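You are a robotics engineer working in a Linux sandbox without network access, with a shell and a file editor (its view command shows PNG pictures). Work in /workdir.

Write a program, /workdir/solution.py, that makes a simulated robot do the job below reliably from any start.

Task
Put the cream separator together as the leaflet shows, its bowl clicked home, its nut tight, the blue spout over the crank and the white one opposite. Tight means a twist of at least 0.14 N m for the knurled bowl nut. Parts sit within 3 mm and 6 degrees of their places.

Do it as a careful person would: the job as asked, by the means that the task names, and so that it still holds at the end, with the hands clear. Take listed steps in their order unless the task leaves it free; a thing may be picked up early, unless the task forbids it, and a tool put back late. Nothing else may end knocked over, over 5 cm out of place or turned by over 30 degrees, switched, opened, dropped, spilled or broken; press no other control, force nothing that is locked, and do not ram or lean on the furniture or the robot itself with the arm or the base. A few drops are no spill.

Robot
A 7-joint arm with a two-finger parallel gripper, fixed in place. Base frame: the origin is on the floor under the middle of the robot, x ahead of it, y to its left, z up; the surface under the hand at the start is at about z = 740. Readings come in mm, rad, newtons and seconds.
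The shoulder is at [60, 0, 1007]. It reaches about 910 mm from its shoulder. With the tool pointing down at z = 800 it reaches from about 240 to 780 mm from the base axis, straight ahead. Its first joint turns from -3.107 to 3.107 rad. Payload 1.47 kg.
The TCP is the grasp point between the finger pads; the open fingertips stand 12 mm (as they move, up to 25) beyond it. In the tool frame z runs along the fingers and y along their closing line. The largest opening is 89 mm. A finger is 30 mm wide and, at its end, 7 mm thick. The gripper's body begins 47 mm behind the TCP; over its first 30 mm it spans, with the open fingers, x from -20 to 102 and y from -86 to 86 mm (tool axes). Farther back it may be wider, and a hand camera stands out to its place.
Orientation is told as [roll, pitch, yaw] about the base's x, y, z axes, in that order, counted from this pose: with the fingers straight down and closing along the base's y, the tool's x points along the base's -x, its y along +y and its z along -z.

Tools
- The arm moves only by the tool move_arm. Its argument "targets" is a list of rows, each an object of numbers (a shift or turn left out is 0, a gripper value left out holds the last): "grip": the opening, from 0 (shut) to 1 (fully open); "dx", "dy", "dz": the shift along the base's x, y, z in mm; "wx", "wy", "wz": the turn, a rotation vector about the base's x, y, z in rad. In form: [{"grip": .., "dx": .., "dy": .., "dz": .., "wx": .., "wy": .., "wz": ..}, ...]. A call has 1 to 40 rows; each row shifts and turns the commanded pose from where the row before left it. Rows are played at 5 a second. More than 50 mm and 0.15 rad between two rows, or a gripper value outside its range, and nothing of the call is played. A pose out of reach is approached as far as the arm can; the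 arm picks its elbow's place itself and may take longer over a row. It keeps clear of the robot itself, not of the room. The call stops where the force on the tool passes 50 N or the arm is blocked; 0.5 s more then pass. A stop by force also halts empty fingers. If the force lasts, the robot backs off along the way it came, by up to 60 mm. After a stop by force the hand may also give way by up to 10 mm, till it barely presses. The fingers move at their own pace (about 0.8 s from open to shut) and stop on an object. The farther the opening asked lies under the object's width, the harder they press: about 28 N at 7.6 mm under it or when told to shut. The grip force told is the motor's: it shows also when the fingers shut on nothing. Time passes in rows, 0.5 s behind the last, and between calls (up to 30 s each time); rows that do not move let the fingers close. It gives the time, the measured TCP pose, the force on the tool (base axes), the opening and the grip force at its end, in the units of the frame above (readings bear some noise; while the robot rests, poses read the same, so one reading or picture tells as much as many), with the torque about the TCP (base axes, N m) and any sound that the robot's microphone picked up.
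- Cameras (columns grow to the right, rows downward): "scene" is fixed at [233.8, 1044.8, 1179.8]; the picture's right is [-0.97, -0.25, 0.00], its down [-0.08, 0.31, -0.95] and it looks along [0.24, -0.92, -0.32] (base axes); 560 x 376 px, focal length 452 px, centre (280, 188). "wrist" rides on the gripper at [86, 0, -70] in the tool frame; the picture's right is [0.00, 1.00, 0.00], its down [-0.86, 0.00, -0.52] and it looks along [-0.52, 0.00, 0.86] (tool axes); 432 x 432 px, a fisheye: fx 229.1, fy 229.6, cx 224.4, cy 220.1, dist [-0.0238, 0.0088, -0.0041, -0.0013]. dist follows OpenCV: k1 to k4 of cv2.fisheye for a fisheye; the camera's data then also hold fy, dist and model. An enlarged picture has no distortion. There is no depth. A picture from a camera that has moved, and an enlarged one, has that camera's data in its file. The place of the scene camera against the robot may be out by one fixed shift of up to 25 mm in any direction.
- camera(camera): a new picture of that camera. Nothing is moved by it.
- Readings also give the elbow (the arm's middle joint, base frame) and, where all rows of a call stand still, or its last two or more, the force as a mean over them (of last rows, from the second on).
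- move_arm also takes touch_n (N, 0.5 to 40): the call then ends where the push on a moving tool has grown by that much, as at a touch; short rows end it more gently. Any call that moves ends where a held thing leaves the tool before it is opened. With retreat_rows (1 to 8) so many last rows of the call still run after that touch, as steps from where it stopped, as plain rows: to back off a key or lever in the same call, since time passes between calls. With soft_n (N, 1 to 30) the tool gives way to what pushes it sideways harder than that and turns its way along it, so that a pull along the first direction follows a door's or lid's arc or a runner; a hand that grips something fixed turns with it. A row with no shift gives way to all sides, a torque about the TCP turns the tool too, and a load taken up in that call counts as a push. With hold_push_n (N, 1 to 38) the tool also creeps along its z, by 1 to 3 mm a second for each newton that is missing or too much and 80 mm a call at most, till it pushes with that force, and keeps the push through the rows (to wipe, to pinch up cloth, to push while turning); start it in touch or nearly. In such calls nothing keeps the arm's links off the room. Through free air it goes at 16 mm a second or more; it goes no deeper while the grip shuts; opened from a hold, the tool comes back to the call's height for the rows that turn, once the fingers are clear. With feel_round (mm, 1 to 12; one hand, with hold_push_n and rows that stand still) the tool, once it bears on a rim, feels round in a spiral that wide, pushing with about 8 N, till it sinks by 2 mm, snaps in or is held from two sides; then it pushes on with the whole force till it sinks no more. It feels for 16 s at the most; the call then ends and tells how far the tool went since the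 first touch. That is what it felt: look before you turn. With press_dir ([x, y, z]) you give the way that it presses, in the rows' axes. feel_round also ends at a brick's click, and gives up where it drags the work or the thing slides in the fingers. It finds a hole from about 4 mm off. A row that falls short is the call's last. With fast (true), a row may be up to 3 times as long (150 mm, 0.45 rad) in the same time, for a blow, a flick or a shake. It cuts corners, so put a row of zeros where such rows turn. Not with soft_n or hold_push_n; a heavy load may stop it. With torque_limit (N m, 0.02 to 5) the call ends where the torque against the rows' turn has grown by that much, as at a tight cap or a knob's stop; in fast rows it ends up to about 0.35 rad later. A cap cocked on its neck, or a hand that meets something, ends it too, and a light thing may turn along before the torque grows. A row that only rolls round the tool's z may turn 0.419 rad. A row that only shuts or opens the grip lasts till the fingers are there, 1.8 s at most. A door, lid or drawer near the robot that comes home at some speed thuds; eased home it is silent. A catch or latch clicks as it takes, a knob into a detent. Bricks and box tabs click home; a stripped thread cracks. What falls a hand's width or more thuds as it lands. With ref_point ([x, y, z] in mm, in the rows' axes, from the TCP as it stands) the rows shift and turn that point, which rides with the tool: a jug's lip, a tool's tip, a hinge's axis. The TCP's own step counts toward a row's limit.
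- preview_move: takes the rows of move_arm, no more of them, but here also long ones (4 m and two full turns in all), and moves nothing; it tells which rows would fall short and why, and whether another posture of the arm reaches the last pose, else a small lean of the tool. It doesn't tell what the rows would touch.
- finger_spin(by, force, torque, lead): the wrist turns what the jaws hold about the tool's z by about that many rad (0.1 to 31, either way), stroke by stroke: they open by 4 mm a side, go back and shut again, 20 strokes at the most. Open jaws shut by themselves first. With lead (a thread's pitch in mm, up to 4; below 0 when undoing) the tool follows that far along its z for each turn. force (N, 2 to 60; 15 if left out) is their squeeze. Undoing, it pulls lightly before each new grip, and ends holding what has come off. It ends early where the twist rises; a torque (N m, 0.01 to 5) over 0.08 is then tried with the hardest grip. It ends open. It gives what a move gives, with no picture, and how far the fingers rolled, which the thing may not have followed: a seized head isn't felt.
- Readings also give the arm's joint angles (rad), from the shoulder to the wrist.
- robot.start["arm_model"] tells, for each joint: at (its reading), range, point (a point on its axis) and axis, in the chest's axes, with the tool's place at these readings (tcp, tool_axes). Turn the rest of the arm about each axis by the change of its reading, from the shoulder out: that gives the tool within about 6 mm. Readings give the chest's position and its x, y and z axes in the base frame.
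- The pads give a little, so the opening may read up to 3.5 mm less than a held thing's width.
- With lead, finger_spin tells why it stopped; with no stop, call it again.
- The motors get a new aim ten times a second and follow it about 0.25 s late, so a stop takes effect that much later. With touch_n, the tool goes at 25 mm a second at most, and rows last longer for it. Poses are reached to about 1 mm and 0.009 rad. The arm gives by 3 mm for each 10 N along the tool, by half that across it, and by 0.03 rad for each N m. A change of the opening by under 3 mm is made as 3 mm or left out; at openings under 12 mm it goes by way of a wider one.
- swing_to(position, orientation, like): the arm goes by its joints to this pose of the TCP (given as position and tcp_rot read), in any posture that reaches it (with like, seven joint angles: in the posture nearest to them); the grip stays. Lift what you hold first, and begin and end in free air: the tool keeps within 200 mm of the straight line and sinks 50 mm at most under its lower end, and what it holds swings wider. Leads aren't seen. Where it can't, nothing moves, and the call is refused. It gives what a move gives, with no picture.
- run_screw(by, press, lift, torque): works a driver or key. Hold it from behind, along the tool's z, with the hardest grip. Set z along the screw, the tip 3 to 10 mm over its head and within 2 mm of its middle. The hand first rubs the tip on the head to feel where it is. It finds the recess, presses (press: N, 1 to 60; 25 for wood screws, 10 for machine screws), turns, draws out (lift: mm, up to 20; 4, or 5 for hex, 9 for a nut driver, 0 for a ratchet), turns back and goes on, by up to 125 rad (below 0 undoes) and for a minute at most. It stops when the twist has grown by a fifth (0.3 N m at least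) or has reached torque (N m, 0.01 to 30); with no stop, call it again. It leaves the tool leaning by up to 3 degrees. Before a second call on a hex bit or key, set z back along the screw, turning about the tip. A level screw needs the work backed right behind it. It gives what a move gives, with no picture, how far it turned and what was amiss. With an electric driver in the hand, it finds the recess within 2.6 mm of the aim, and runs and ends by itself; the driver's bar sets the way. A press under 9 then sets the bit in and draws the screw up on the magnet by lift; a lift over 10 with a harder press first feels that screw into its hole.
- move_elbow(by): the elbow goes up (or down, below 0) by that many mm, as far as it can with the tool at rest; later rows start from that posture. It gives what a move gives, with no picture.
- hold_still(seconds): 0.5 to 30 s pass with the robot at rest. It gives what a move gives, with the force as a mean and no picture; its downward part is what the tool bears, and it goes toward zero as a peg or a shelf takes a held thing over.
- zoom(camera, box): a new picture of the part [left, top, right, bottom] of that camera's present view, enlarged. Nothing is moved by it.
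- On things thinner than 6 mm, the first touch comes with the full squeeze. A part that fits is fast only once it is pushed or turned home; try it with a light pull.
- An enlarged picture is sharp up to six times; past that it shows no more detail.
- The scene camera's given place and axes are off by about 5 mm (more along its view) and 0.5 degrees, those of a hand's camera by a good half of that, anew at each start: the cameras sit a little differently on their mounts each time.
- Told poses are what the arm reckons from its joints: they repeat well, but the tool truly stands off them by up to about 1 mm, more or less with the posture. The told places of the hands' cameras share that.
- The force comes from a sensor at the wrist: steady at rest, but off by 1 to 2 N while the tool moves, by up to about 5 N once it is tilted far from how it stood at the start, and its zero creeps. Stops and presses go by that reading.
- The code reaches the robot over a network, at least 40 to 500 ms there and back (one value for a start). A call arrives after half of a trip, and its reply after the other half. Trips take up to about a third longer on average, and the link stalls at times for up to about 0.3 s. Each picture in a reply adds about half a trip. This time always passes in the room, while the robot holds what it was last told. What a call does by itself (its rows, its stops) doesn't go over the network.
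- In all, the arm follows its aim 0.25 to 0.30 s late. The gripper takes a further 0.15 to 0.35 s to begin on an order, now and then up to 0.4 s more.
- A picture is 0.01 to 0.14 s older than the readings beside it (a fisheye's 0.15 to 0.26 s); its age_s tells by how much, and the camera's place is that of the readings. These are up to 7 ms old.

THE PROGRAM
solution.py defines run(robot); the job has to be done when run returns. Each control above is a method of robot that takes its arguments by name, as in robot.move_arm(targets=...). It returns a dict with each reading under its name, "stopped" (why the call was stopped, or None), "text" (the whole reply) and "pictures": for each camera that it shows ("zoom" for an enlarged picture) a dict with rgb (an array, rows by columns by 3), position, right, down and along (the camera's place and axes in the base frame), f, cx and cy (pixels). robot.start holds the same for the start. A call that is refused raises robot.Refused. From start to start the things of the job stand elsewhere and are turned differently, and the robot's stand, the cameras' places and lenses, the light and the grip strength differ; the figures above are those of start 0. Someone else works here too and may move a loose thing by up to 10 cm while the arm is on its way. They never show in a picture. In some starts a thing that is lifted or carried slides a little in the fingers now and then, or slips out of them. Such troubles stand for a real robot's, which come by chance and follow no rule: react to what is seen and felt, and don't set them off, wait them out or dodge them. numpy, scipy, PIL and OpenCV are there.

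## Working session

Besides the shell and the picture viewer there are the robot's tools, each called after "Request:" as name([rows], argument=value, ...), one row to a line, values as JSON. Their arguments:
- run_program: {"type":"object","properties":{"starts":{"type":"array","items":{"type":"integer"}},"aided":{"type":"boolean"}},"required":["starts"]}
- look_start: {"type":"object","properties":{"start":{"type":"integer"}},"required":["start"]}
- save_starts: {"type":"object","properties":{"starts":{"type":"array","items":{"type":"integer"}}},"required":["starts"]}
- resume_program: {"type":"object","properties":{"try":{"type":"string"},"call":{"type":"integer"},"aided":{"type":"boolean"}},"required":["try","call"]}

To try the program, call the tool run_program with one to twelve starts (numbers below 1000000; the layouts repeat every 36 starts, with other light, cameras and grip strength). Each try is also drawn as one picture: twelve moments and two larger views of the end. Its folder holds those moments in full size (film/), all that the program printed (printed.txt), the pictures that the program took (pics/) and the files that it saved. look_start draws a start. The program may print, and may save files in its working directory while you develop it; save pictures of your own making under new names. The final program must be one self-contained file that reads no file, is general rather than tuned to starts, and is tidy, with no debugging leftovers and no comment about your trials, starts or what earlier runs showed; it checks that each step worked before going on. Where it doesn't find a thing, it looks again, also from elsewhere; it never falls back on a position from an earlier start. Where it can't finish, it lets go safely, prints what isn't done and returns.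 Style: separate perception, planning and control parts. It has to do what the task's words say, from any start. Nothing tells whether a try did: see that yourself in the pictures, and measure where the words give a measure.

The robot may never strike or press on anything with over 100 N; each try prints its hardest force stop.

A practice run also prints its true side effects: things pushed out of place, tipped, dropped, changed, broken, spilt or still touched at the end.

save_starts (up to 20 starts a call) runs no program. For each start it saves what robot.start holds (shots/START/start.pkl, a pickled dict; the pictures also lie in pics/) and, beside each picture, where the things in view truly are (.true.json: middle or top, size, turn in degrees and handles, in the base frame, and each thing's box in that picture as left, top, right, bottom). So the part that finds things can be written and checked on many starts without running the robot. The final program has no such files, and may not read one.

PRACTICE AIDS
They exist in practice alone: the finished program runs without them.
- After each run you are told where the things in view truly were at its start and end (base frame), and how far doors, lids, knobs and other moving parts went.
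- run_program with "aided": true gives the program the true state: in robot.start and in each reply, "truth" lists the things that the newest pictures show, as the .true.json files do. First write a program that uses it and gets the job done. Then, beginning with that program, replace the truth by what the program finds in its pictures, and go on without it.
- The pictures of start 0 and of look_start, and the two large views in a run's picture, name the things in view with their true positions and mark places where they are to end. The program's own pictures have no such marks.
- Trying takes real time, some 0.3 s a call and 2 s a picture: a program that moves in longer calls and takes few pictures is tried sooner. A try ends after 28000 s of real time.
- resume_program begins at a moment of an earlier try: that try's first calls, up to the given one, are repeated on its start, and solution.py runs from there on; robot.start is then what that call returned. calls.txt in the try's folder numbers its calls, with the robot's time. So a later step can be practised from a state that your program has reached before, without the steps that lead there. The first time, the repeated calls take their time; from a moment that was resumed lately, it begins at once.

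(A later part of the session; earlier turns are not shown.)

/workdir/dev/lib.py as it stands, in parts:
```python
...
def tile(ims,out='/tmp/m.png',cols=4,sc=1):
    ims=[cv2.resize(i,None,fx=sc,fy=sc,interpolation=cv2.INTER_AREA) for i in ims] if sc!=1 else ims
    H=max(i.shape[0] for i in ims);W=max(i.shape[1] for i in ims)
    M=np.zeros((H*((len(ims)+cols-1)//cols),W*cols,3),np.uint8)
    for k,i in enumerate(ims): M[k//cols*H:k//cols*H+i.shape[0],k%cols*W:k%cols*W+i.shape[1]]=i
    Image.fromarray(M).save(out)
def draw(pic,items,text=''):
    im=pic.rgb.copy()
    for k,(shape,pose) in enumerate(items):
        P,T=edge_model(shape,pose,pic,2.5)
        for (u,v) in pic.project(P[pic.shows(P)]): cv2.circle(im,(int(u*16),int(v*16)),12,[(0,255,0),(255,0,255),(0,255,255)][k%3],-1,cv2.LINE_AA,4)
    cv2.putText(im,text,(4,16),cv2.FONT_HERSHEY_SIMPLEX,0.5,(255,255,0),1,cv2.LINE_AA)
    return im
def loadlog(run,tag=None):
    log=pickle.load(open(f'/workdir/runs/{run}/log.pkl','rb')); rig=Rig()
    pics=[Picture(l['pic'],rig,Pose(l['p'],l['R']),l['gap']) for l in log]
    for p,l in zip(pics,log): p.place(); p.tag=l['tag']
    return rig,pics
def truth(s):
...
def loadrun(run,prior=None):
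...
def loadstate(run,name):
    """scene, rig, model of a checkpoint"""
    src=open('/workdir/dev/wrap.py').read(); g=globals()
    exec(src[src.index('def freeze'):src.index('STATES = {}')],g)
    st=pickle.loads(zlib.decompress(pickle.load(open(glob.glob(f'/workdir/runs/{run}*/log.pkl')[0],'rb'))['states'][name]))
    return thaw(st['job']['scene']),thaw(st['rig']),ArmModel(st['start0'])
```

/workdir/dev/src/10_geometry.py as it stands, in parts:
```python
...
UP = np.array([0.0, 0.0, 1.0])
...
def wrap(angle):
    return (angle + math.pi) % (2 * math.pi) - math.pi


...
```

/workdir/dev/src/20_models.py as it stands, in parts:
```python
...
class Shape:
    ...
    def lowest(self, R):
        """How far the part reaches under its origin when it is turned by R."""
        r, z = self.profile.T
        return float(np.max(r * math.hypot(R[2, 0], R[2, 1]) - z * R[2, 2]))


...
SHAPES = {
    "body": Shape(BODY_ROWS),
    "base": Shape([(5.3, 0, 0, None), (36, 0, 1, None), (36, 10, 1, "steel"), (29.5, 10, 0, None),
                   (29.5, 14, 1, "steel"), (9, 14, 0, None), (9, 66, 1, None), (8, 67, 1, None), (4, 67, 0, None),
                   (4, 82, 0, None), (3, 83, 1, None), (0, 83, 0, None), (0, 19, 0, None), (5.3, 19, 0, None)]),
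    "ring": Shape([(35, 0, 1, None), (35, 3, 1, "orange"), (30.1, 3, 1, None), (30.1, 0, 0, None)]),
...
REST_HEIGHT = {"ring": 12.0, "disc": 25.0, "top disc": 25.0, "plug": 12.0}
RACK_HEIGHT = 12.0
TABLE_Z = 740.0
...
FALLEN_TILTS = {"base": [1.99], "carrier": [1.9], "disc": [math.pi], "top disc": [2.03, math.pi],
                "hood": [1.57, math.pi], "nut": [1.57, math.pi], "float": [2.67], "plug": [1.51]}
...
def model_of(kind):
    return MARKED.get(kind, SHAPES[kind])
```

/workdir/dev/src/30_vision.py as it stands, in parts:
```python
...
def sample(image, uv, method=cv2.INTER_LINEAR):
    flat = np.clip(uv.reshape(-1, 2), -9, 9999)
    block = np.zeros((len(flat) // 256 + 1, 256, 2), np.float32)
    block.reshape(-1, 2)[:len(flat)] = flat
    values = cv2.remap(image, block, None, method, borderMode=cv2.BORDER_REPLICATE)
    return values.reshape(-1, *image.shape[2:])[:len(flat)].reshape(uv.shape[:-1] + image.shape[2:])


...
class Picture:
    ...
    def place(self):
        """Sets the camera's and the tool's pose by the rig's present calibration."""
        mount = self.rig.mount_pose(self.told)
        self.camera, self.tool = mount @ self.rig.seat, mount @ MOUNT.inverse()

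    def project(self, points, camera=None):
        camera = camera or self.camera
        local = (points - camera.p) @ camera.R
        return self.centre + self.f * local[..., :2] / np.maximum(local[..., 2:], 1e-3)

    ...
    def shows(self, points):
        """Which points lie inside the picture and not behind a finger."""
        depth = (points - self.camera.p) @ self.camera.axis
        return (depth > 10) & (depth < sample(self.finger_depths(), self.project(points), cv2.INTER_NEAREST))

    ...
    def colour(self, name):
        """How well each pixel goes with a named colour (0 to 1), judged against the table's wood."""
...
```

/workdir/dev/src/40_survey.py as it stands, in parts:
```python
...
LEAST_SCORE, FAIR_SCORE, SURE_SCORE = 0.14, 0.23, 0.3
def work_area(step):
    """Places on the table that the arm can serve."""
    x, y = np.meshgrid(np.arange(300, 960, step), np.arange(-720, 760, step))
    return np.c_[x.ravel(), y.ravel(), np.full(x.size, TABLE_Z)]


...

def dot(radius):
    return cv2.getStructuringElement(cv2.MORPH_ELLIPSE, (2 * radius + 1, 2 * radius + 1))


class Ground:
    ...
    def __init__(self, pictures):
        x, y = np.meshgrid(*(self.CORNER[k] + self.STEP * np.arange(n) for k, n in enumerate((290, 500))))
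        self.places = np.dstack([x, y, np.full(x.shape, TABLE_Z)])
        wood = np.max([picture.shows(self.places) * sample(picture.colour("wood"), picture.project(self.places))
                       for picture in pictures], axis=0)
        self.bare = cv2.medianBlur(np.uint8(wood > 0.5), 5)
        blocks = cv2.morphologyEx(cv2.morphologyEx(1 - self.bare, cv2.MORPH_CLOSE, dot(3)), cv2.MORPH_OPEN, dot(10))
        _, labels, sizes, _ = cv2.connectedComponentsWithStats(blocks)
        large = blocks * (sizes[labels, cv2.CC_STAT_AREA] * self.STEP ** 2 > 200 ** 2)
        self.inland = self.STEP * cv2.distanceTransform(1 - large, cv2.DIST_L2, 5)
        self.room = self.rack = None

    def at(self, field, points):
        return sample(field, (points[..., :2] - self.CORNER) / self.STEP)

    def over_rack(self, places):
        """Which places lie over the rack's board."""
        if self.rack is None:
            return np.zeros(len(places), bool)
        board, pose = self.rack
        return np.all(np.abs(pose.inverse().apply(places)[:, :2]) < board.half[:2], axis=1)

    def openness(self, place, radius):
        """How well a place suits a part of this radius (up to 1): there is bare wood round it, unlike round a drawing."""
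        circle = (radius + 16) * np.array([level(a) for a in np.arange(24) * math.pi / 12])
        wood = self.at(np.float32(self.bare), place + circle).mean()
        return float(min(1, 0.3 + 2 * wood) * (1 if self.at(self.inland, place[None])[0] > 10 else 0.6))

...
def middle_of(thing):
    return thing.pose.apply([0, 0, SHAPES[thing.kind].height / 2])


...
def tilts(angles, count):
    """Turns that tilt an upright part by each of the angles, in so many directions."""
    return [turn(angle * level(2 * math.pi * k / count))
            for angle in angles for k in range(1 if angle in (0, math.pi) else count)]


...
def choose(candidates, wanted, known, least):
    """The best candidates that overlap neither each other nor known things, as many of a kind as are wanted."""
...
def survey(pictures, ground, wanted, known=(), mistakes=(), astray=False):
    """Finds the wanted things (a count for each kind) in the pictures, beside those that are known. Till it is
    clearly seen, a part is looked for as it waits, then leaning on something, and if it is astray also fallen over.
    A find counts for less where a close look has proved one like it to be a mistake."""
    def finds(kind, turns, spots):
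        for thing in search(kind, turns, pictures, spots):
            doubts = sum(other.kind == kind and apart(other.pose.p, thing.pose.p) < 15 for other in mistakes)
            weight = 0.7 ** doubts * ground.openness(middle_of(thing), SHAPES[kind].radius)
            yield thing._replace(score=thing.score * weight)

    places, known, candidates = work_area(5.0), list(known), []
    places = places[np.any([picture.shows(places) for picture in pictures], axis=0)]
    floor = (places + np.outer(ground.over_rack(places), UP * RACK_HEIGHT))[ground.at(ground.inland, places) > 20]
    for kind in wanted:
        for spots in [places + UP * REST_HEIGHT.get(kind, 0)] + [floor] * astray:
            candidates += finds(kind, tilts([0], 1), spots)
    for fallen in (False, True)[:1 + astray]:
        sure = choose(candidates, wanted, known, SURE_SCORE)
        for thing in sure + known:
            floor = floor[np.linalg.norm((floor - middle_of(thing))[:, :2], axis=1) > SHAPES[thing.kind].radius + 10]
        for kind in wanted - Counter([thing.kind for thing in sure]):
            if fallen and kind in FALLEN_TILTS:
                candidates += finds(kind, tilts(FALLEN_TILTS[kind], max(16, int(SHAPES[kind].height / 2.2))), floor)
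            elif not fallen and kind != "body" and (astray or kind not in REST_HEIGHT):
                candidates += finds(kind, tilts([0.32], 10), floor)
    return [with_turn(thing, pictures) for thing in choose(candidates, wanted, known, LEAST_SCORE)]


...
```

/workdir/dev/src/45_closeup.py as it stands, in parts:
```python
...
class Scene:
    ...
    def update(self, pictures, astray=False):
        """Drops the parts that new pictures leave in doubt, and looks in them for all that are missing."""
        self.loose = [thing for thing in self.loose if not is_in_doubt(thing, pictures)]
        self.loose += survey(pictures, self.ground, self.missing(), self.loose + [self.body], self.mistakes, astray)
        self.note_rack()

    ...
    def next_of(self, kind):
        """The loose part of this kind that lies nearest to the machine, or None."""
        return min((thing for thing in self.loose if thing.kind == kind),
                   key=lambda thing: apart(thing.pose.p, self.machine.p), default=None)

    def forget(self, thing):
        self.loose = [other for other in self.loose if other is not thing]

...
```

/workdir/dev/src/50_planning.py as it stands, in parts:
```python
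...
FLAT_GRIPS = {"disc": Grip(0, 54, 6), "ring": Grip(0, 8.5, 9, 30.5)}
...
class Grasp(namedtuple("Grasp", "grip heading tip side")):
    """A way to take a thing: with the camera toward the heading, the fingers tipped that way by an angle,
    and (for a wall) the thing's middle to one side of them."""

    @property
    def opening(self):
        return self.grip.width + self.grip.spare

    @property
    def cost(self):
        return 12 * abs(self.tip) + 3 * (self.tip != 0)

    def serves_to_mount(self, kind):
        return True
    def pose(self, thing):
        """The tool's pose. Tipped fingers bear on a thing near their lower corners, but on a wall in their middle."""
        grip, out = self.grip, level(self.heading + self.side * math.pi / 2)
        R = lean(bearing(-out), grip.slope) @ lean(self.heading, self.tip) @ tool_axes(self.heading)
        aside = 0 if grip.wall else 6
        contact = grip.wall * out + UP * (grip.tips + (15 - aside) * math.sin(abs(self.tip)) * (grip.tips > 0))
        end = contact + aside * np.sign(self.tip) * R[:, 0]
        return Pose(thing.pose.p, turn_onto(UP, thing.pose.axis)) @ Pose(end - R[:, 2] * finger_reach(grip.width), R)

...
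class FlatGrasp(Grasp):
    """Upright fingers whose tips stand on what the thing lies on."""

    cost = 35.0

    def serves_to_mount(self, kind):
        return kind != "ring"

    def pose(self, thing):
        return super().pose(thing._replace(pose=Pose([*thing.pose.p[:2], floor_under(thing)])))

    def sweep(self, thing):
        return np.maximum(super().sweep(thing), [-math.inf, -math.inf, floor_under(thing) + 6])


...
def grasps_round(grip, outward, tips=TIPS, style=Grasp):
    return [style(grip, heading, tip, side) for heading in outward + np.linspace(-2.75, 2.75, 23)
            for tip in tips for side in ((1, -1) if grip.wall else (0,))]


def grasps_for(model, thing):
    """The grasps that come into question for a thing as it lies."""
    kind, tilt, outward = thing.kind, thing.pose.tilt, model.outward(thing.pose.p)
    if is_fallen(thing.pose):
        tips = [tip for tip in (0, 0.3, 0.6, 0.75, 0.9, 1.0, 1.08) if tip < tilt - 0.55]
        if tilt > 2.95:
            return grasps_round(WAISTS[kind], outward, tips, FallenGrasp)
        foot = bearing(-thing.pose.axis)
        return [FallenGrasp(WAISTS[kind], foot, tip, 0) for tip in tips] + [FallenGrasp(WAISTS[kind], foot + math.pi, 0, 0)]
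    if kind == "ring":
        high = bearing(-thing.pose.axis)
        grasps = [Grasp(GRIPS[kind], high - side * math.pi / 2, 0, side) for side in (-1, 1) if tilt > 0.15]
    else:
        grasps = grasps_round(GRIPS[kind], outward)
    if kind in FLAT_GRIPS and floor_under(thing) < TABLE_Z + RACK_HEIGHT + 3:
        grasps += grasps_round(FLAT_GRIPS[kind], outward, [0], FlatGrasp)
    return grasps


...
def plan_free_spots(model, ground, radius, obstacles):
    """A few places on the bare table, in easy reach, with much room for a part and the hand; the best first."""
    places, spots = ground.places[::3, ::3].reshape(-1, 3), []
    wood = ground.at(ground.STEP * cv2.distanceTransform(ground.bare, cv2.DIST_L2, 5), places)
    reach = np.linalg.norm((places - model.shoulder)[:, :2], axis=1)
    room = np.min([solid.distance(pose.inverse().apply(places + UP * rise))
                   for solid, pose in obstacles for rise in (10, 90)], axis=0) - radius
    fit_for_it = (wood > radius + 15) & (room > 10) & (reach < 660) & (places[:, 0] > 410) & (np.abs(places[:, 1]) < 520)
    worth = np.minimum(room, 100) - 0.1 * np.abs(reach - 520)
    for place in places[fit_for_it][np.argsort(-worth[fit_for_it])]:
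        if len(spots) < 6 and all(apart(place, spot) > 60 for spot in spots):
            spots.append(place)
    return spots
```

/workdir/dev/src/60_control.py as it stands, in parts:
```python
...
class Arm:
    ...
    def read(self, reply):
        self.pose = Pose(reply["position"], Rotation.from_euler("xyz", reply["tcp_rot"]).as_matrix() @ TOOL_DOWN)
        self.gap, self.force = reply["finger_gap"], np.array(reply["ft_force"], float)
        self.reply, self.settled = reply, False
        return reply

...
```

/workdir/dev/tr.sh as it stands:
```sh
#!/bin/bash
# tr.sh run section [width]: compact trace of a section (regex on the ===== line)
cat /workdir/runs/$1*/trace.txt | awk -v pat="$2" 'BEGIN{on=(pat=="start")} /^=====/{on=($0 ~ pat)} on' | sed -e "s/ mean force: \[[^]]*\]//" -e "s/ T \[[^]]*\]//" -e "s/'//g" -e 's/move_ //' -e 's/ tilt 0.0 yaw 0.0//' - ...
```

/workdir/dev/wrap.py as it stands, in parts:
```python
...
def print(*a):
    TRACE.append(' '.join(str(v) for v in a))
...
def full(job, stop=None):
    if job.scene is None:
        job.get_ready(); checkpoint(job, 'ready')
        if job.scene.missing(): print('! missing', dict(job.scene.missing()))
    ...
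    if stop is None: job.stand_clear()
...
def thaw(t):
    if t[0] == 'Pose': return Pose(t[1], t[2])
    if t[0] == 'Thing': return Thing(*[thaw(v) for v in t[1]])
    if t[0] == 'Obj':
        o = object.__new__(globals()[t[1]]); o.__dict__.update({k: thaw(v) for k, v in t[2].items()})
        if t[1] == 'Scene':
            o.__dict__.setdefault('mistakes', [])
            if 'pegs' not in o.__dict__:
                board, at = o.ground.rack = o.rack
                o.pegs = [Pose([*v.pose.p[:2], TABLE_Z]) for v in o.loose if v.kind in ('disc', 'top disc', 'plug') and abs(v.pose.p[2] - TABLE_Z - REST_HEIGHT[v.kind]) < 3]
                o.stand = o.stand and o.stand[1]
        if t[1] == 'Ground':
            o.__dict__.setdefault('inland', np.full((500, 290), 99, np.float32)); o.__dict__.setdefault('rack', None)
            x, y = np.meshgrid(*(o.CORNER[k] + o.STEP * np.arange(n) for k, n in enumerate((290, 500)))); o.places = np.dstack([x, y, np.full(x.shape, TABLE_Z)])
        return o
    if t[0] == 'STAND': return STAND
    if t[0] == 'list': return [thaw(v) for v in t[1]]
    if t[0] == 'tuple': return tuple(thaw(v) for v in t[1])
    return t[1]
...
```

Request:
resume_program(try="050_start9", call=238)

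```text
start 9: the program ran to its end; ended at 904 s after 265 calls; force stops 0; side effects: none; picture: runs/051_start9/film.png
truly, at the start (base frame, mm): bowl ring middle [363.0, 318.0, 753.0], turned -115.0 degrees; disc carrier middle [706.0, 464.0, 762.0], turned 91.0 degrees; separator disc middle [534.0, 541.0, 771.0], turned -102.0 degrees; separator disc middle [519.0, 473.0, 771.0], turned -102.0 degrees; separator disc middle [505.0, 404.0, 771.0], turned -102.0 degrees; separator disc middle [490.0, 336.0, 771.0], turned -102.0 degrees; separator disc middle [616.0, 524.0, 771.0], turned -102.0 degrees; separator disc middle [601.0, 456.0, 771.0], turned -102.0 degrees; separator disc middle [587.0, 387.0, 771.0], turned -102.0 degrees; top disc middle [572.0, 319.0, 777.0], turned -102.0 degrees; bowl hood middle [335.0, 484.0, 768.0], turned -93.0 degrees; skim milk spout middle [419.0, -110.0, 764.0], turned -77.0 degrees; cream spout middle [433.0, -393.0, 756.0], turned 56.0 degrees; float chamber middle [595.0, -125.0, 763.0], turned -21.0 degrees; milk float middle [724.0, 367.0, 750.0], turned -171.0 degrees; milk tank middle [689.0, -372.0, 784.0], turned -94.0 degrees
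truly, at the end (base frame, mm): bowl ring middle [530.0, 99.0, 874.0], turned -164.0 degrees; disc carrier middle [530.0, 100.0, 899.0], turned 65.0 degrees; separator disc middle [553.0, 547.0, 771.0], turned -106.0 degrees; separator disc middle [534.0, 479.0, 771.0], turned -107.0 degrees; separator disc middle [530.0, 100.0, 892.0], turned -131.0 degrees; separator disc middle [634.0, 526.0, 771.0], turned -105.0 degrees; separator disc middle [560.0, 419.0, 758.0], turned -95.0 degrees; top disc middle [580.0, 323.0, 777.0], turned -105.0 degrees; bowl hood middle [335.0, 484.0, 768.0], turned -93.0 degrees; skim milk spout middle [419.0, -110.0, 764.0], turned -77.0 degrees; cream spout middle [433.0, -393.0, 756.0], turned 56.0 degrees; float chamber middle [595.0, -125.0, 763.0], turned -21.0 degrees; milk float middle [724.0, 367.0, 750.0], turned -171.0 degrees; milk tank middle [689.0, -372.0, 784.0], turned -94.0 degrees; tap plug middle [562.0, 255.0, 804.0], turned -105.0 degrees; bowl bottom middle [530.0, 100.0, 904.0], turned 125.0 degrees
! -0.3 12 49 0 | tips 750.9 F 10.6 shut F 17.2 gap 54.8 16N eased 49.2 lifted 49.6 0N -
! -0.3 12 52.5 0 | tips 751.3 F 12.6 shut F 18.9 gap 54.8 15N eased 49.6 lifted 52.9 0N -
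! -0.3 18 49 0 | tips 751.7 F 20.2 shut F 23.3 gap 54.4 16N eased 47.7 lifted 48.8 0N -
! -0.3 6 52.5 0 | tips 752.5 F 8.9 shut F 3.5 gap 51.4 10N eased 52.9 lifted 52.9 0N -
! -0.3 6 49 0.5 | tips 756.7 F 8.7 shut F 10.1 gap 52.9 15N eased 52.9 lifted 52.9 14N HELD
! -0.3 6 49 0.85 | tips 756.4 F 8.1 shut F 9.3 gap 53.3 18N eased 53.3 lifted 53.3 18N HELD
! -0.3 12 52.5 0.85 | tips 756.9 F 12.9 shut F 1.0 gap 53.3 4N eased 53.3 lifted 53.3 4N -
! 1.3 12 49 0 | tips 780.5 F 16.9 shut F 16.3 gap 51.1 5N eased 49.2 lifted 49.2 0N -
! 1.3 12 52.5 0 | tips 780.4 F 15.7 shut F 19.4 gap 54.8 6N eased 52.9 lifted 52.5 0N -
! 1.3 18 49 0 | tips 766.4 F 4.6 shut F 4.5 gap 50.3 1N eased 49.2 lifted 48.8 0N -
! 1.3 6 52.5 0 | tips 781.1 F 7.3 shut F 10.6 gap 54.4 3N eased 53.3 lifted 52.9 0N -
! 1.3 6 49 0.5 | tips 778.5 F 8.3 shut F 2.0 gap 49.2 0N eased 48.8 lifted 49.2 0N -
! 1.3 6 49 0.85 | tips 777.0 F 5.4 shut F 4.0 gap 49.2 1N eased 49.2 lifted 49.2 0N -
! 1.3 12 52.5 0.85 | tips 775.4 F 9.6 shut F 8.1 gap 52.5 0N eased 52.5 lifted 52.5 0N -
```

```bash
cd /workdir; cat > /tmp/ed.py <<'E'
def sub(f, a, b):
    f='/workdir/dev/src/'+f if '/' not in f else f
    s=open(f).read(); assert s.count(a)==1, (f,a,s.count(a))
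    open(f,'w').write(s.replace(a,b))
def between(f,a,b,new):
    f='/workdir/dev/src/'+f if '/' not in f else f
    s=open(f).read(); i=s.index(a); j=s.index(b,i) if b else len(s)
    open(f,'w').write(s[:i]+new+s[j:])
E
cp /tmp/ed.py dev/ed.py; python3 - <<'E'
exec(open('/workdir/dev/ed.py').read())
f='50_planning.py'
sub(f,'''    and (for a wall) the thing's middle to one side of them."""
''','''    and (for a wall) the thing's middle to one side of them."""

    aside = 6.0
''')
sub(f,'''        aside = 0 if grip.wall else 6
        contact = grip.wall * out + UP * (grip.tips + (15 - aside) * math.sin(abs(self.tip)) * (grip.tips > 0))''','''        aside = 0 if grip.wall else self.aside
        contact = grip.wall * out + UP * (grip.tips + (15 - aside) * math.sin(abs(self.tip)) * (grip.tips >= 0))''')
sub(f,'''    """Upright fingers whose tips stand on what the thing lies on."""

    cost = 35.0
''','''    """Fingers that stand on what the thing lies on. Tipped onto their corners, their pads come lowest."""

    aside, cost = 13.0, 35.0
''')
sub(f,'grasps += grasps_round(FLAT_GRIPS[kind], outward, [0], FlatGrasp)','grasps += grasps_round(FLAT_GRIPS[kind], outward, [0] if kind == "ring" else [0.55, 0.75], FlatGrasp)')
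E
cat > /tmp/t2.py <<'E'
exec(open('/workdir/dev/lib.py').read())
ims=[]
for run in ['050_start0','050_start2','050_start3','050_start9','040_start4','041_start5','041_start7','041_start8']:
    scene,rig,model=loadstate(run,'ready'); g=scene.ground
    im=np.dstack([g.bare*200,np.uint8(g.inland>20)*120,np.uint8(g.room<0)*255]).astype(np.uint8)
    for t in scene.loose+[scene.body]: cv2.circle(im,tuple(int(v) for v in (t.pose.p[:2]-g.CORNER)/g.STEP),3,(255,255,255),-1)
    x=int((scene.machine.p[0]-247)/4); cv2.line(im,(x,0),(x,500),(0,255,255))
    ims.append(im[50:450])
tile(ims,cols=4)
E
python3 /tmp/t2.py
```

```text
(no output)
```

View /tmp/m.png

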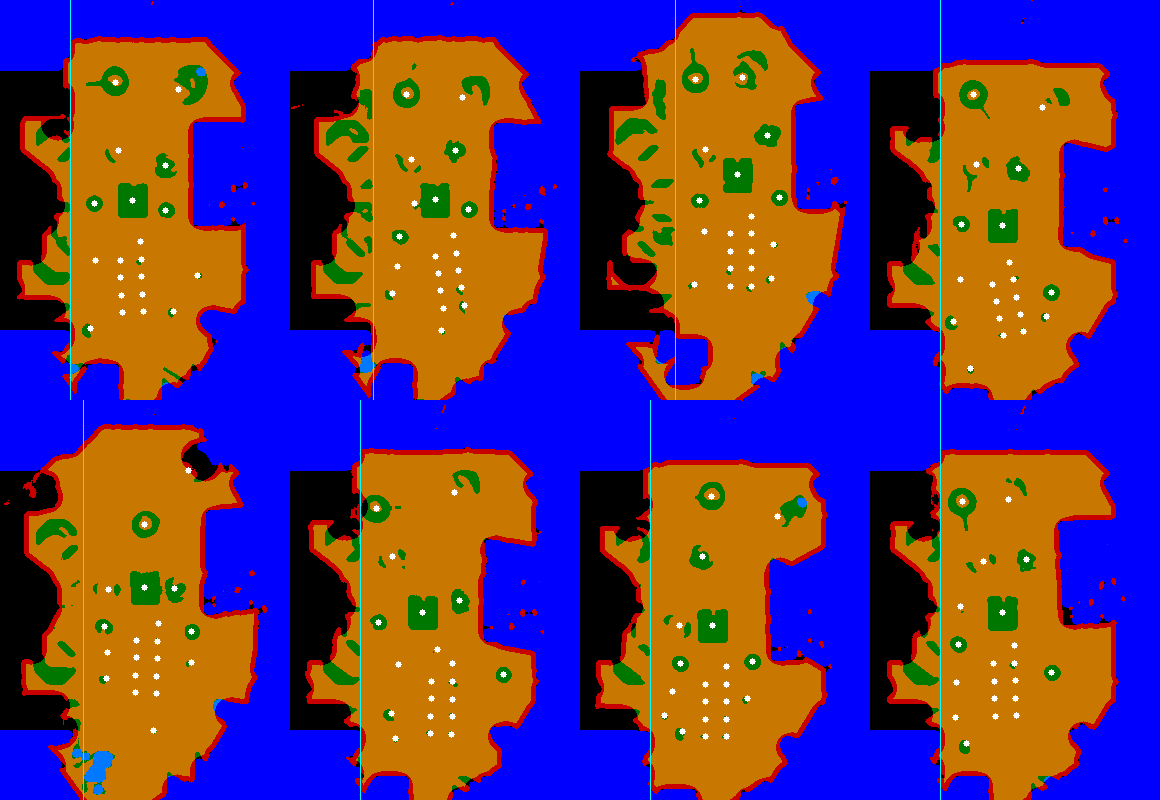

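```bash
cd /workdir; cat > /tmp/t3.py <<'E'
exec(open('/workdir/dev/lib.py').read())
def near_edge(pictures):
    x, y = np.meshgrid(np.arange(150.0, 460, 2), np.arange(-500.0, 500, 10))
    places = np.dstack([x, y, np.full(x.shape, TABLE_Z)])
    steps, counts = 0, 0
    for picture in pictures:
        tone, seen = sample(picture.tone, picture.project(places)), picture.shows(places)
        seen = seen[:, 4:] & seen[:, :-4]
        steps += (np.minimum(np.linalg.norm(tone[:, 4:] - tone[:, :-4], axis=2), 2.0) * seen).sum(0)
        counts += seen.sum(0)
    v = steps / (counts + 20)
    return x[0, 2:-2], v, counts
import os
for run in sorted(os.listdir('/workdir/runs')):
    if run[:3] in ('008',):
        rig,pics=loadlog(run); rig.offset=np.mean([p.offset for p in pics],0); [p.place() for p in pics]; bx=0
        T=truth(int(run.split('start')[1]))
    elif run[:3] in ('040','041','045','050'):
        rig,pics=loadrun(run); pics=pics[:11]
        try: bx=loadstate(run,'ready' if run[:3]!='045' else 'dropped')[0].machine.p[0]
        except Exception: bx=0
    else: continue
    x,v,c=near_edge(pics); k=v.argmax(); o=v[np.abs(x-x[k])>16]
    print(run,'edge',x[k],'%.2f next %.2f'%(v[k],o.max()),'n',c[k],'body-247: %.0f'%(bx-247))
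E
python3 /tmp/t3.py
```

```text
008_start0 edge 280.0 1.82 next 1.04 n 225 body-247: -247
008_start1 edge 278.0 1.79 next 1.03 n 222 body-247: -247
008_start2 edge 330.0 1.81 next 0.90 n 234 body-247: -247
008_start3 edge 376.0 1.79 next 0.86 n 247 body-247: -247
008_start4 edge 328.0 1.84 next 0.86 n 234 body-247: -247
008_start5 edge 280.0 1.64 next 0.97 n 225 body-247: -247
008_start6 edge 328.0 1.75 next 0.97 n 235 body-247: -247
008_start7 edge 280.0 1.83 next 1.11 n 225 body-247: -247
008_start8 edge 276.0 1.59 next 1.04 n 220 body-247: -247
008_start9 edge 278.0 1.74 next 1.22 n 224 body-247: -247
040_start4 edge 330.0 1.84 next 0.84 n 242 body-247: 333
040_start5 edge 284.0 1.59 next 0.98 n 222 body-247: -247
040_start6 edge 330.0 1.75 next 0.94 n 237 body-247: 333
041_start1 edge 282.0 1.81 next 1.08 n 225 body-247: 283
041_start5 edge 280.0 1.69 next 0.94 n 227 body-247: 284
041_start7 edge 280.0 1.83 next 1.28 n 228 body-247: 283
041_start8 edge 280.0 1.60 next 1.17 n 221 body-247: 283
041_start9 edge 280.0 1.75 next 1.14 n 222 body-247: 283
045_start0 edge 280.0 1.83 next 1.14 n 223 body-247: 283
045_start2 edge 330.0 1.81 next 0.94 n 237 body-247: 333
045_start3 edge 380.0 1.82 next 0.83 n 254 body-247: 383
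050_start0 edge 280.0 1.83 next 1.12 n 225 body-247: 283
050_start2 edge 330.0 1.81 next 0.92 n 236 body-247: 333
050_start3 edge 380.0 1.82 next 0.83 n 254 body-247: 383
050_start9 edge 280.0 1.75 next 1.20 n 223 body-247: 283
```

```bash
cd /workdir; python3 - <<'E'
exec(open('/workdir/dev/ed.py').read())
f='40_survey.py'
sub(f,'''def dot(radius):''','''def near_edge(pictures):
    """The x of the table's near edge: there alone all views show a step in colour."""
    x, y = np.meshgrid(np.arange(150.0, 460, 2), np.arange(-500.0, 500, 10))
    places, steps, counts = np.dstack([x, y, np.full(x.shape, TABLE_Z)]), 0, 20
    for picture in pictures:
        tone, seen = sample(picture.tone, picture.project(places)), picture.shows(places)
        seen = seen[:, 4:] & seen[:, :-4]
        steps += (np.minimum(np.linalg.norm(tone[:, 4:] - tone[:, :-4], axis=2), 2.0) * seen).sum(0)
        counts += seen.sum(0)
    return float(x[0, 2 + np.argmax(steps / counts)])


def dot(radius):''')
sub(f,'''        self.room = self.rack = None
''','''        self.edge, self.room, self.rack = near_edge(pictures), None, None
''')
sub(f,'''        return float(min(1, 0.3 + 2 * wood) * (1 if self.at(self.inland, place[None])[0] > 10 else 0.6))''','''        inland = self.at(self.inland, place[None])[0] > 10
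        return float(min(1, 0.3 + 2 * wood) * (1 if inland else 0.6) * (1 if place[0] > self.edge else 0.4))''')
sub(f,'''    floor = (places + np.outer(ground.over_rack(places), UP * RACK_HEIGHT))[ground.at(ground.inland, places) > 20]
''','''    floor = places[(ground.at(ground.inland, places) > 20) & (places[:, 0] > ground.edge + 10)]
    floor = floor + np.outer(ground.over_rack(floor), UP * RACK_HEIGHT)
''')
sub('50_planning.py','''    fit_for_it = (wood > radius + 15) & (room > 10) & (reach < 660) & (places[:, 0] > 410) & (np.abs(places[:, 1]) < 520)
''','''    margin = np.minimum(wood, places[:, 0] - ground.edge - 20) - radius
    fit_for_it = (margin > 15) & (room > 10) & (reach > 360) & (reach < 660) & (np.abs(places[:, 1]) < 520)
''')
sub('/workdir/dev/wrap.py',"            o.__dict__.setdefault('mistakes', [])\n","            o.__dict__.setdefault('mistakes', []); o.ground.__dict__.setdefault('edge', o.machine.p[0] - 250)\n")
E
cat > dev/t_astray.py <<'E'
"""t_astray.py run ckpt kind pics(i,j) [x,y of the part that was taken]: redo an astray search"""
exec(open('/workdir/dev/lib.py').read())
import sys
run,ck,kind=sys.argv[1:4]
scene,rig0,model=loadstate(run,ck); rig,pics=loadrun(run); pics=[pics[int(v)] for v in sys.argv[4].split(',')]
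scene.forget(scene.next_of(kind))
_s=search
def search(kind,turns,*a):
    t=time.time(); r=_s(kind,turns,*a)
    print('   ',kind,len(turns),'%.1fs'%(time.time()-t),'; '.join('%s t%.0f %.2f'%((middle_of(f)-[0,0,740]).astype(int),math.degrees(f.pose.tilt),f.score) for f in sorted(r,key=lambda f:-f.score)[:6]))
    return r
old=list(scene.loose); scene.update(pics,True)
new=[t for t in scene.loose if not any(t is o for o in old)]
for t in new: print(t.kind,t.pose.p,'%.0f %.2f'%(t.pose.tilt*57.3,t.score))
tile([draw(p,[(model_of(t.kind),t.pose) for t in new]) for p in pics[:4]],cols=2,sc=1.2)
E
python3 dev/t_astray.py 050_start3 1 carrier 37,38
```

```text
    carrier 1 0.6s [603 205  22] t0 0.34; [602 136  22] t0 0.31; [647 278  22] t0 0.27; [687 207  22] t0 0.27; [356 155  22] t0 0.26; [685 345  22] t0 0.24
    carrier 1 0.3s [603 205  34] t0 0.33; [602 137  34] t0 0.31; [644 277  34] t0 0.26; [684 207  34] t0 0.23; [682 342  34] t0 0.20; [601 348  34] t0 0.20
    disc 1 0.2s [603 205  31] t0 0.46; [603 135  31] t0 0.40; [603 345  31] t0 0.39; [687 345  31] t0 0.38; [687 205  31] t0 0.38; [644 276  31] t0 0.35
    disc 1 0.2s [603 206  18] t0 0.35; [646 277  18] t0 0.33; [603 133  18] t0 0.32; [603 350  18] t0 0.30; [690 350  18] t0 0.28; [690 206  18] t0 0.26
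    plug 1 0.2s [687  65  64] t0 0.34; [665 134  64] t0 0.11; [603 200  64] t0 0.09; [790  24  64] t0 0.09; [629 496  64] t0 0.07; [599 391  64] t0 0.06
    plug 1 0.2s [687  65  64] t0 0.34; [665 134  64] t0 0.11; [603 200  64] t0 0.09; [783  17  52] t0 0.09; [631 504  52] t0 0.06; [601 395  52] t0 0.06
    carrier 10 1.9s [639 235  40] t19 0.16; [643 232  40] t15 0.14; [655 234  41] t20 0.13; [647 229  41] t18 0.11; [606 276  38] t18 0.09; [605 271  39] t18 0.08
    carrier 20 2.9s [399 168  16] t114 0.19; [399  58  16] t114 0.17; [384 133  18] t110 0.13; [747 447  17] t112 0.13; [390 367  18] t107 0.12; [391 205  17] t107 0.09
disc [644. 276. 765.] 0 0.35
plug [687.  65. 752.] 0 0.34
carrier [379.42 166.79 765.43] 114 0.19
```

View /tmp/m.png

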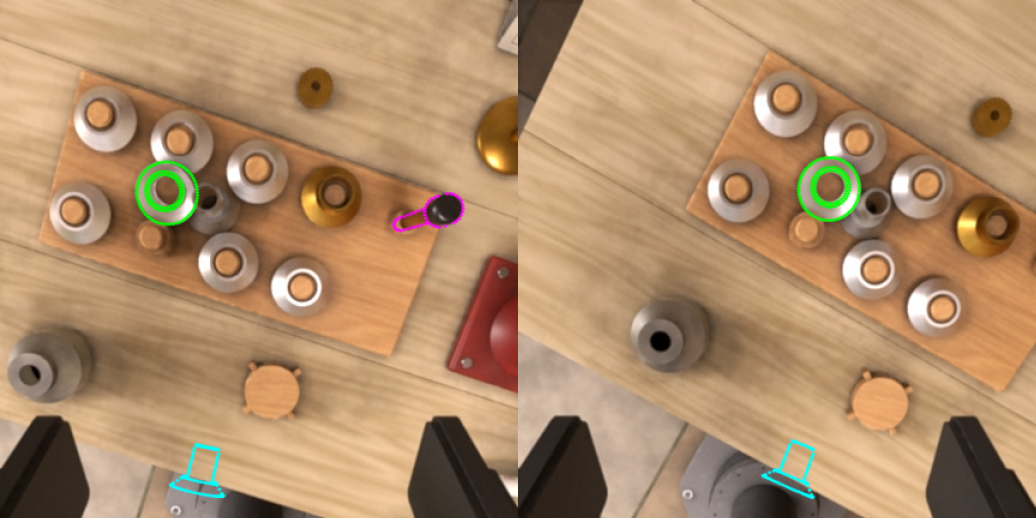

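```bash
cd /workdir; python3 - <<'E'
exec(open('/workdir/dev/ed.py').read())
f='40_survey.py'
between(f,'    places, known, candidates = work_area(5.0)','    return [with_turn','''    def beside(spots, things):
        for thing in things:
            spots = spots[np.linalg.norm((spots - middle_of(thing))[:, :2], axis=1) > SHAPES[thing.kind].radius + 8]
        return spots

    known, candidates = list(known), []
    places = beside(work_area(5.0), known)
    places = places[np.any([picture.shows(places) for picture in pictures], axis=0)]
    floor = places[(ground.at(ground.inland, places) > 20) & (places[:, 0] > ground.edge + 25)]
    floor = floor + np.outer(ground.over_rack(floor), UP * RACK_HEIGHT)
    for kind in wanted:
        for spots in [places + UP * REST_HEIGHT.get(kind, 0)] + [floor] * astray:
            candidates += finds(kind, tilts([0], 1), spots)
    for fallen in (False, True)[:1 + astray]:
        sure = choose(candidates, wanted, known, SURE_SCORE)
        for kind in wanted - Counter([thing.kind for thing in sure]):
            if fallen and kind in FALLEN_TILTS:
                turns = tilts(FALLEN_TILTS[kind], max(16, int(SHAPES[kind].height / 2.2)))
                candidates += finds(kind, turns, beside(floor, sure))
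            elif not fallen and kind != "body" and (astray or kind not in REST_HEIGHT):
                candidates += finds(kind, tilts([0, 0.32], 10), beside(floor, sure))
''')
E
python3 dev/t_astray.py 050_start3 1 carrier 37,38 | grep -v "disc 1\|plug 1"; dev/tr.sh 050_start2 "top disc" 170 | grep -E "^(p[0-9]+ )?[A-Z!]|touch_n: 3|g: 0"; dev/tr.sh 050_start2 "=== 3 disc" 170 | grep -E "^(p[0-9]+ )?[A-Z!]|g: 0"
```

```text
    carrier 1 0.2s [647 278  22] t0 0.27; [356 155  22] t0 0.26; [339 187  22] t0 0.18; [356 245  22] t0 0.12; [367 298  22] t0 0.11; [370 125  22] t0 0.10
    carrier 1 0.2s [644 277  34] t0 0.26; [606 271  34] t0 0.07; [704  43  34] t0 0.06; [444 391  22] t0 0.06; [703  70  34] t0 0.05; [504 119  22] t0 0.05
    carrier 11 1.9s [648 237  34] t0 0.25; [639 238  40] t20 0.14; [606 276  38] t18 0.09; [605 271  39] t18 0.08; [449 389  28] t13 0.06; [612   7  28] t17 0.06
    carrier 20 2.9s [849  20  18] t118 0.20; [638  -9  17] t114 0.19; [414 -22  18] t113 0.16; [782  48  18] t108 0.14; [747 447  17] t112 0.13; [814 293  17] t119 0.07
disc [644. 276. 765.] 0 0.35
plug [687.  65. 752.] 0 0.34
carrier [648. 237. 752.] 0 0.25
GRASP top disc heading 0.84 (out 0.34) tip 0.00 side 0
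p137 SEE top disc [664.59 212.3  765.  ] moved [0.59 0.3  0.  ] share 0.91
p138 SEE top disc [664.24 212.07 765.  ] moved [-0.36 -0.23  0.  ] share 0.84
 #476 {d: [0.0, 0.0, 0.0], g: 0.0} t766 [664.7, 212.2, 803.1] F [-0.5, 0.2, 0.5] gap 30.7 28.1
p139 HELD top disc d [ 0.23  0.2  -0.33] w [-0.15 -0.04 -0.  ] share 0.92 world [665.06 212.   823.86] tilt 0.2 yaw 0.1
! INJECTED top disc [664.8, 211.4, 1019.1]
! LOST top disc [ 664.8  211.4 1019.1] [set_on, lower_onto, bring_over, travel, check_hold] call 481
p141 SURVEY {top disc: 1} -> top disc [764 187  12] t26 0.36
GRASP top disc heading 0.01 (out 0.26) tip 0.00 side 0
p142 SEE top disc [758.85 188.53 743.42] tilt 7.3 yaw 1.1 moved [-5.34  2.02 -8.35] share 0.54
! LOST top disc [764.19 186.5  751.77] [set_on, pick_up, hover_over, see] call 492
p144 SURVEY {top disc: 1} -> top disc [761 186  24] t179 0.41
GRASP top disc heading -0.74 (out 0.26) tip 1.00 side 0
p145 SEE top disc [760.2  186.28 765.88] tilt 179.7 yaw 0.0 moved [-0.36  0.65  1.52] share 0.91
p146 SEE top disc [760.12 186.24 765.35] tilt 179.7 yaw 0.0 moved [-0.08 -0.05 -0.53] share 0.91
 #512 {d: [0.0, 0.0, 0.0], g: 0.0} t828 [753.3, 192.6, 782.7] F [-3.8, 2.3, 0.2] gap 54.8 28.2
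p147 HELD top disc d [ 0.02 -0.08  0.06] w [ 1.65 -0.07 -1.02] share 0.93 world [760.02 186.48 824.61] tilt 179.7 yaw 2.0
! INJECTED top disc [753.2, 193.0, 856.7]
! LOST top disc [753.2 193.  856.7] [set_on, lower_onto, target_on, put_aside, shift, move, check_hold] call 517
p149 SURVEY {top disc: 1} -> top disc [805 220  23] t117 0.33
GRASP top disc heading 0.63 (out 0.29) tip 0.75 side 0
p150 SEE top disc [804.78 219.83 766.04] tilt 117.2 yaw -75.7 moved [-0.5  -0.33  3.21] share 0.77
p151 SEE top disc [804.68 219.95 765.92] tilt 116.9 yaw -75.4 moved [-0.1   0.13 -0.12] share 0.78
 #533 {d: [0.0, 0.0, 0.0], g: 0.0} t870 [800.1, 216.2, 784.1] F [-2.8, 1.3, -0.1] gap 53.1 28.0
p152 HELD top disc d [-0.53  0.4   0.92] w [-2.2  -0.84 -0.28] share 0.79 world [804.76 220.96 824.23] tilt 116.1 yaw -76.6
 #543 {touch_n: 3, d: [0.0, 0.0, -32.0]} t894 [470.0, 487.0, 766.9] F [-0.3, -0.3, 0.1] gap 53.1 27.6 TOUCH
! LOST top disc [468.34 505.01 755.12] [set_on, lower_onto, target_on] call 545
p154 SURVEY {top disc: 1} -> top disc [467 512   0] t0 0.55
GRASP top disc heading 0.90 (out 0.90) tip 0.00 side 0
p155 SEE top disc [467.29 512.31 740.  ] moved [0.29 0.31 0.  ] share 0.91
p156 SEE top disc [467.06 512.07 740.  ] moved [-0.23 -0.24  0.  ] share 0.00
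! LOST top disc [467.29 512.31 740.  ] [set_on, pick_up, reach_round, see] call 562
p158 SURVEY {top disc: 1} -> top disc [534 504   0] t0 0.53
GRASP top disc heading -0.18 (out 0.82) tip 0.00 side 0
p159 SEE top disc [534.3  503.47 740.  ] moved [ 0.3  -0.53  0.  ] share 0.92
p160 SEE top disc [534.24 503.74 740.  ] moved [-0.06  0.27  0.  ] share 0.82
 #579 {d: [0.0, 0.0, 0.0], g: 0.0} t953 [534.2, 504.2, 778.6] F [-0.9, -0.1, 0.2] gap 30.7 28.1
p161 HELD top disc d [ 0.13 -0.61 -0.66] w [ 0.14 -0.    0.  ] share 0.94 world [534.41 503.84 798.26] tilt 0.2 yaw 0.1
p162 HELD top disc d [-0.07 -0.01 -0.04] w [ 0.07 -0.14 -0.  ] share 0.81 world [580.4    0.67 961.84] tilt 0.3 yaw 10.4
 #588 {touch_n: 3, d: [0.0, 0.0, -42.7]} t970 [580.0, -0.3, 957.3] F [-1.2, 0.0, -0.4] gap 30.7 27.9 
p163 HELD top disc d [ 0.09  0.05 -0.03] w [-0.11  0.14  0.  ] share 0.92 world [580.36  -0.22 919.69] tilt 0.1 yaw 10.5
 #590 {touch_n: 3, d: [0.0, 0.0, -8.7]} t972 [579.8, -0.1, 948.1] F [-0.9, 0.1, -0.4] gap 30.7 27.9 
 #591 {touch_n: 3, d: [0.0, 0.0, -12.0]} t974 [580.2, -0.2, 938.7] F [-0.9, -0.1, -0.2] gap 30.7 28.2 TOUCH
p164 ON top disc [-0.09  0.43 -0.08] tilt 0.2 yaw -0.0 share 0.89
GRASP disc heading 0.91 (out 0.41) tip 0.00 side 0
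p43 SEE disc [581.24 224.94 765.  ] moved [ 0.24 -0.06  0.  ] share 0.81
p44 SEE disc [581.39 225.03 765.  ] moved [0.15 0.09 0.  ] share 0.82
 #151 {d: [0.0, 0.0, 0.0], g: 0.0} t256 [581.1, 224.6, 783.1] F [-0.5, 0.1, 0.3] gap 54.8 28.1
p45 HELD disc d [-0.23  0.01 -0.47] w [-0.38  0.11 -0.  ] share 0.90 world [581.78 224.64 825.23] tilt 0.4 yaw 0.2
p46 HELD disc d [-0.12  0.    0.08] w [-0.03 -0.28  0.  ] share 0.92 world [580.17  -0.98 961.48] tilt 0.3 yaw -51.9
p47 HELD disc d [ 0.03  0.01 -0.01] w [ 0.02  0.11 -0.  ] share 0.89 world [580.7   -0.84 919.59] tilt 0.2 yaw -51.9
p48 HELD disc d [ 0.02 -0.   -0.03] w [ 0.    0.02 -0.  ] share 0.90 world [580.28   0.01 918.55] tilt 0.3 yaw -51.9
p49 ON disc [-0.69  0.39  0.51] tilt 0.7 yaw 0.0 share 0.70
```

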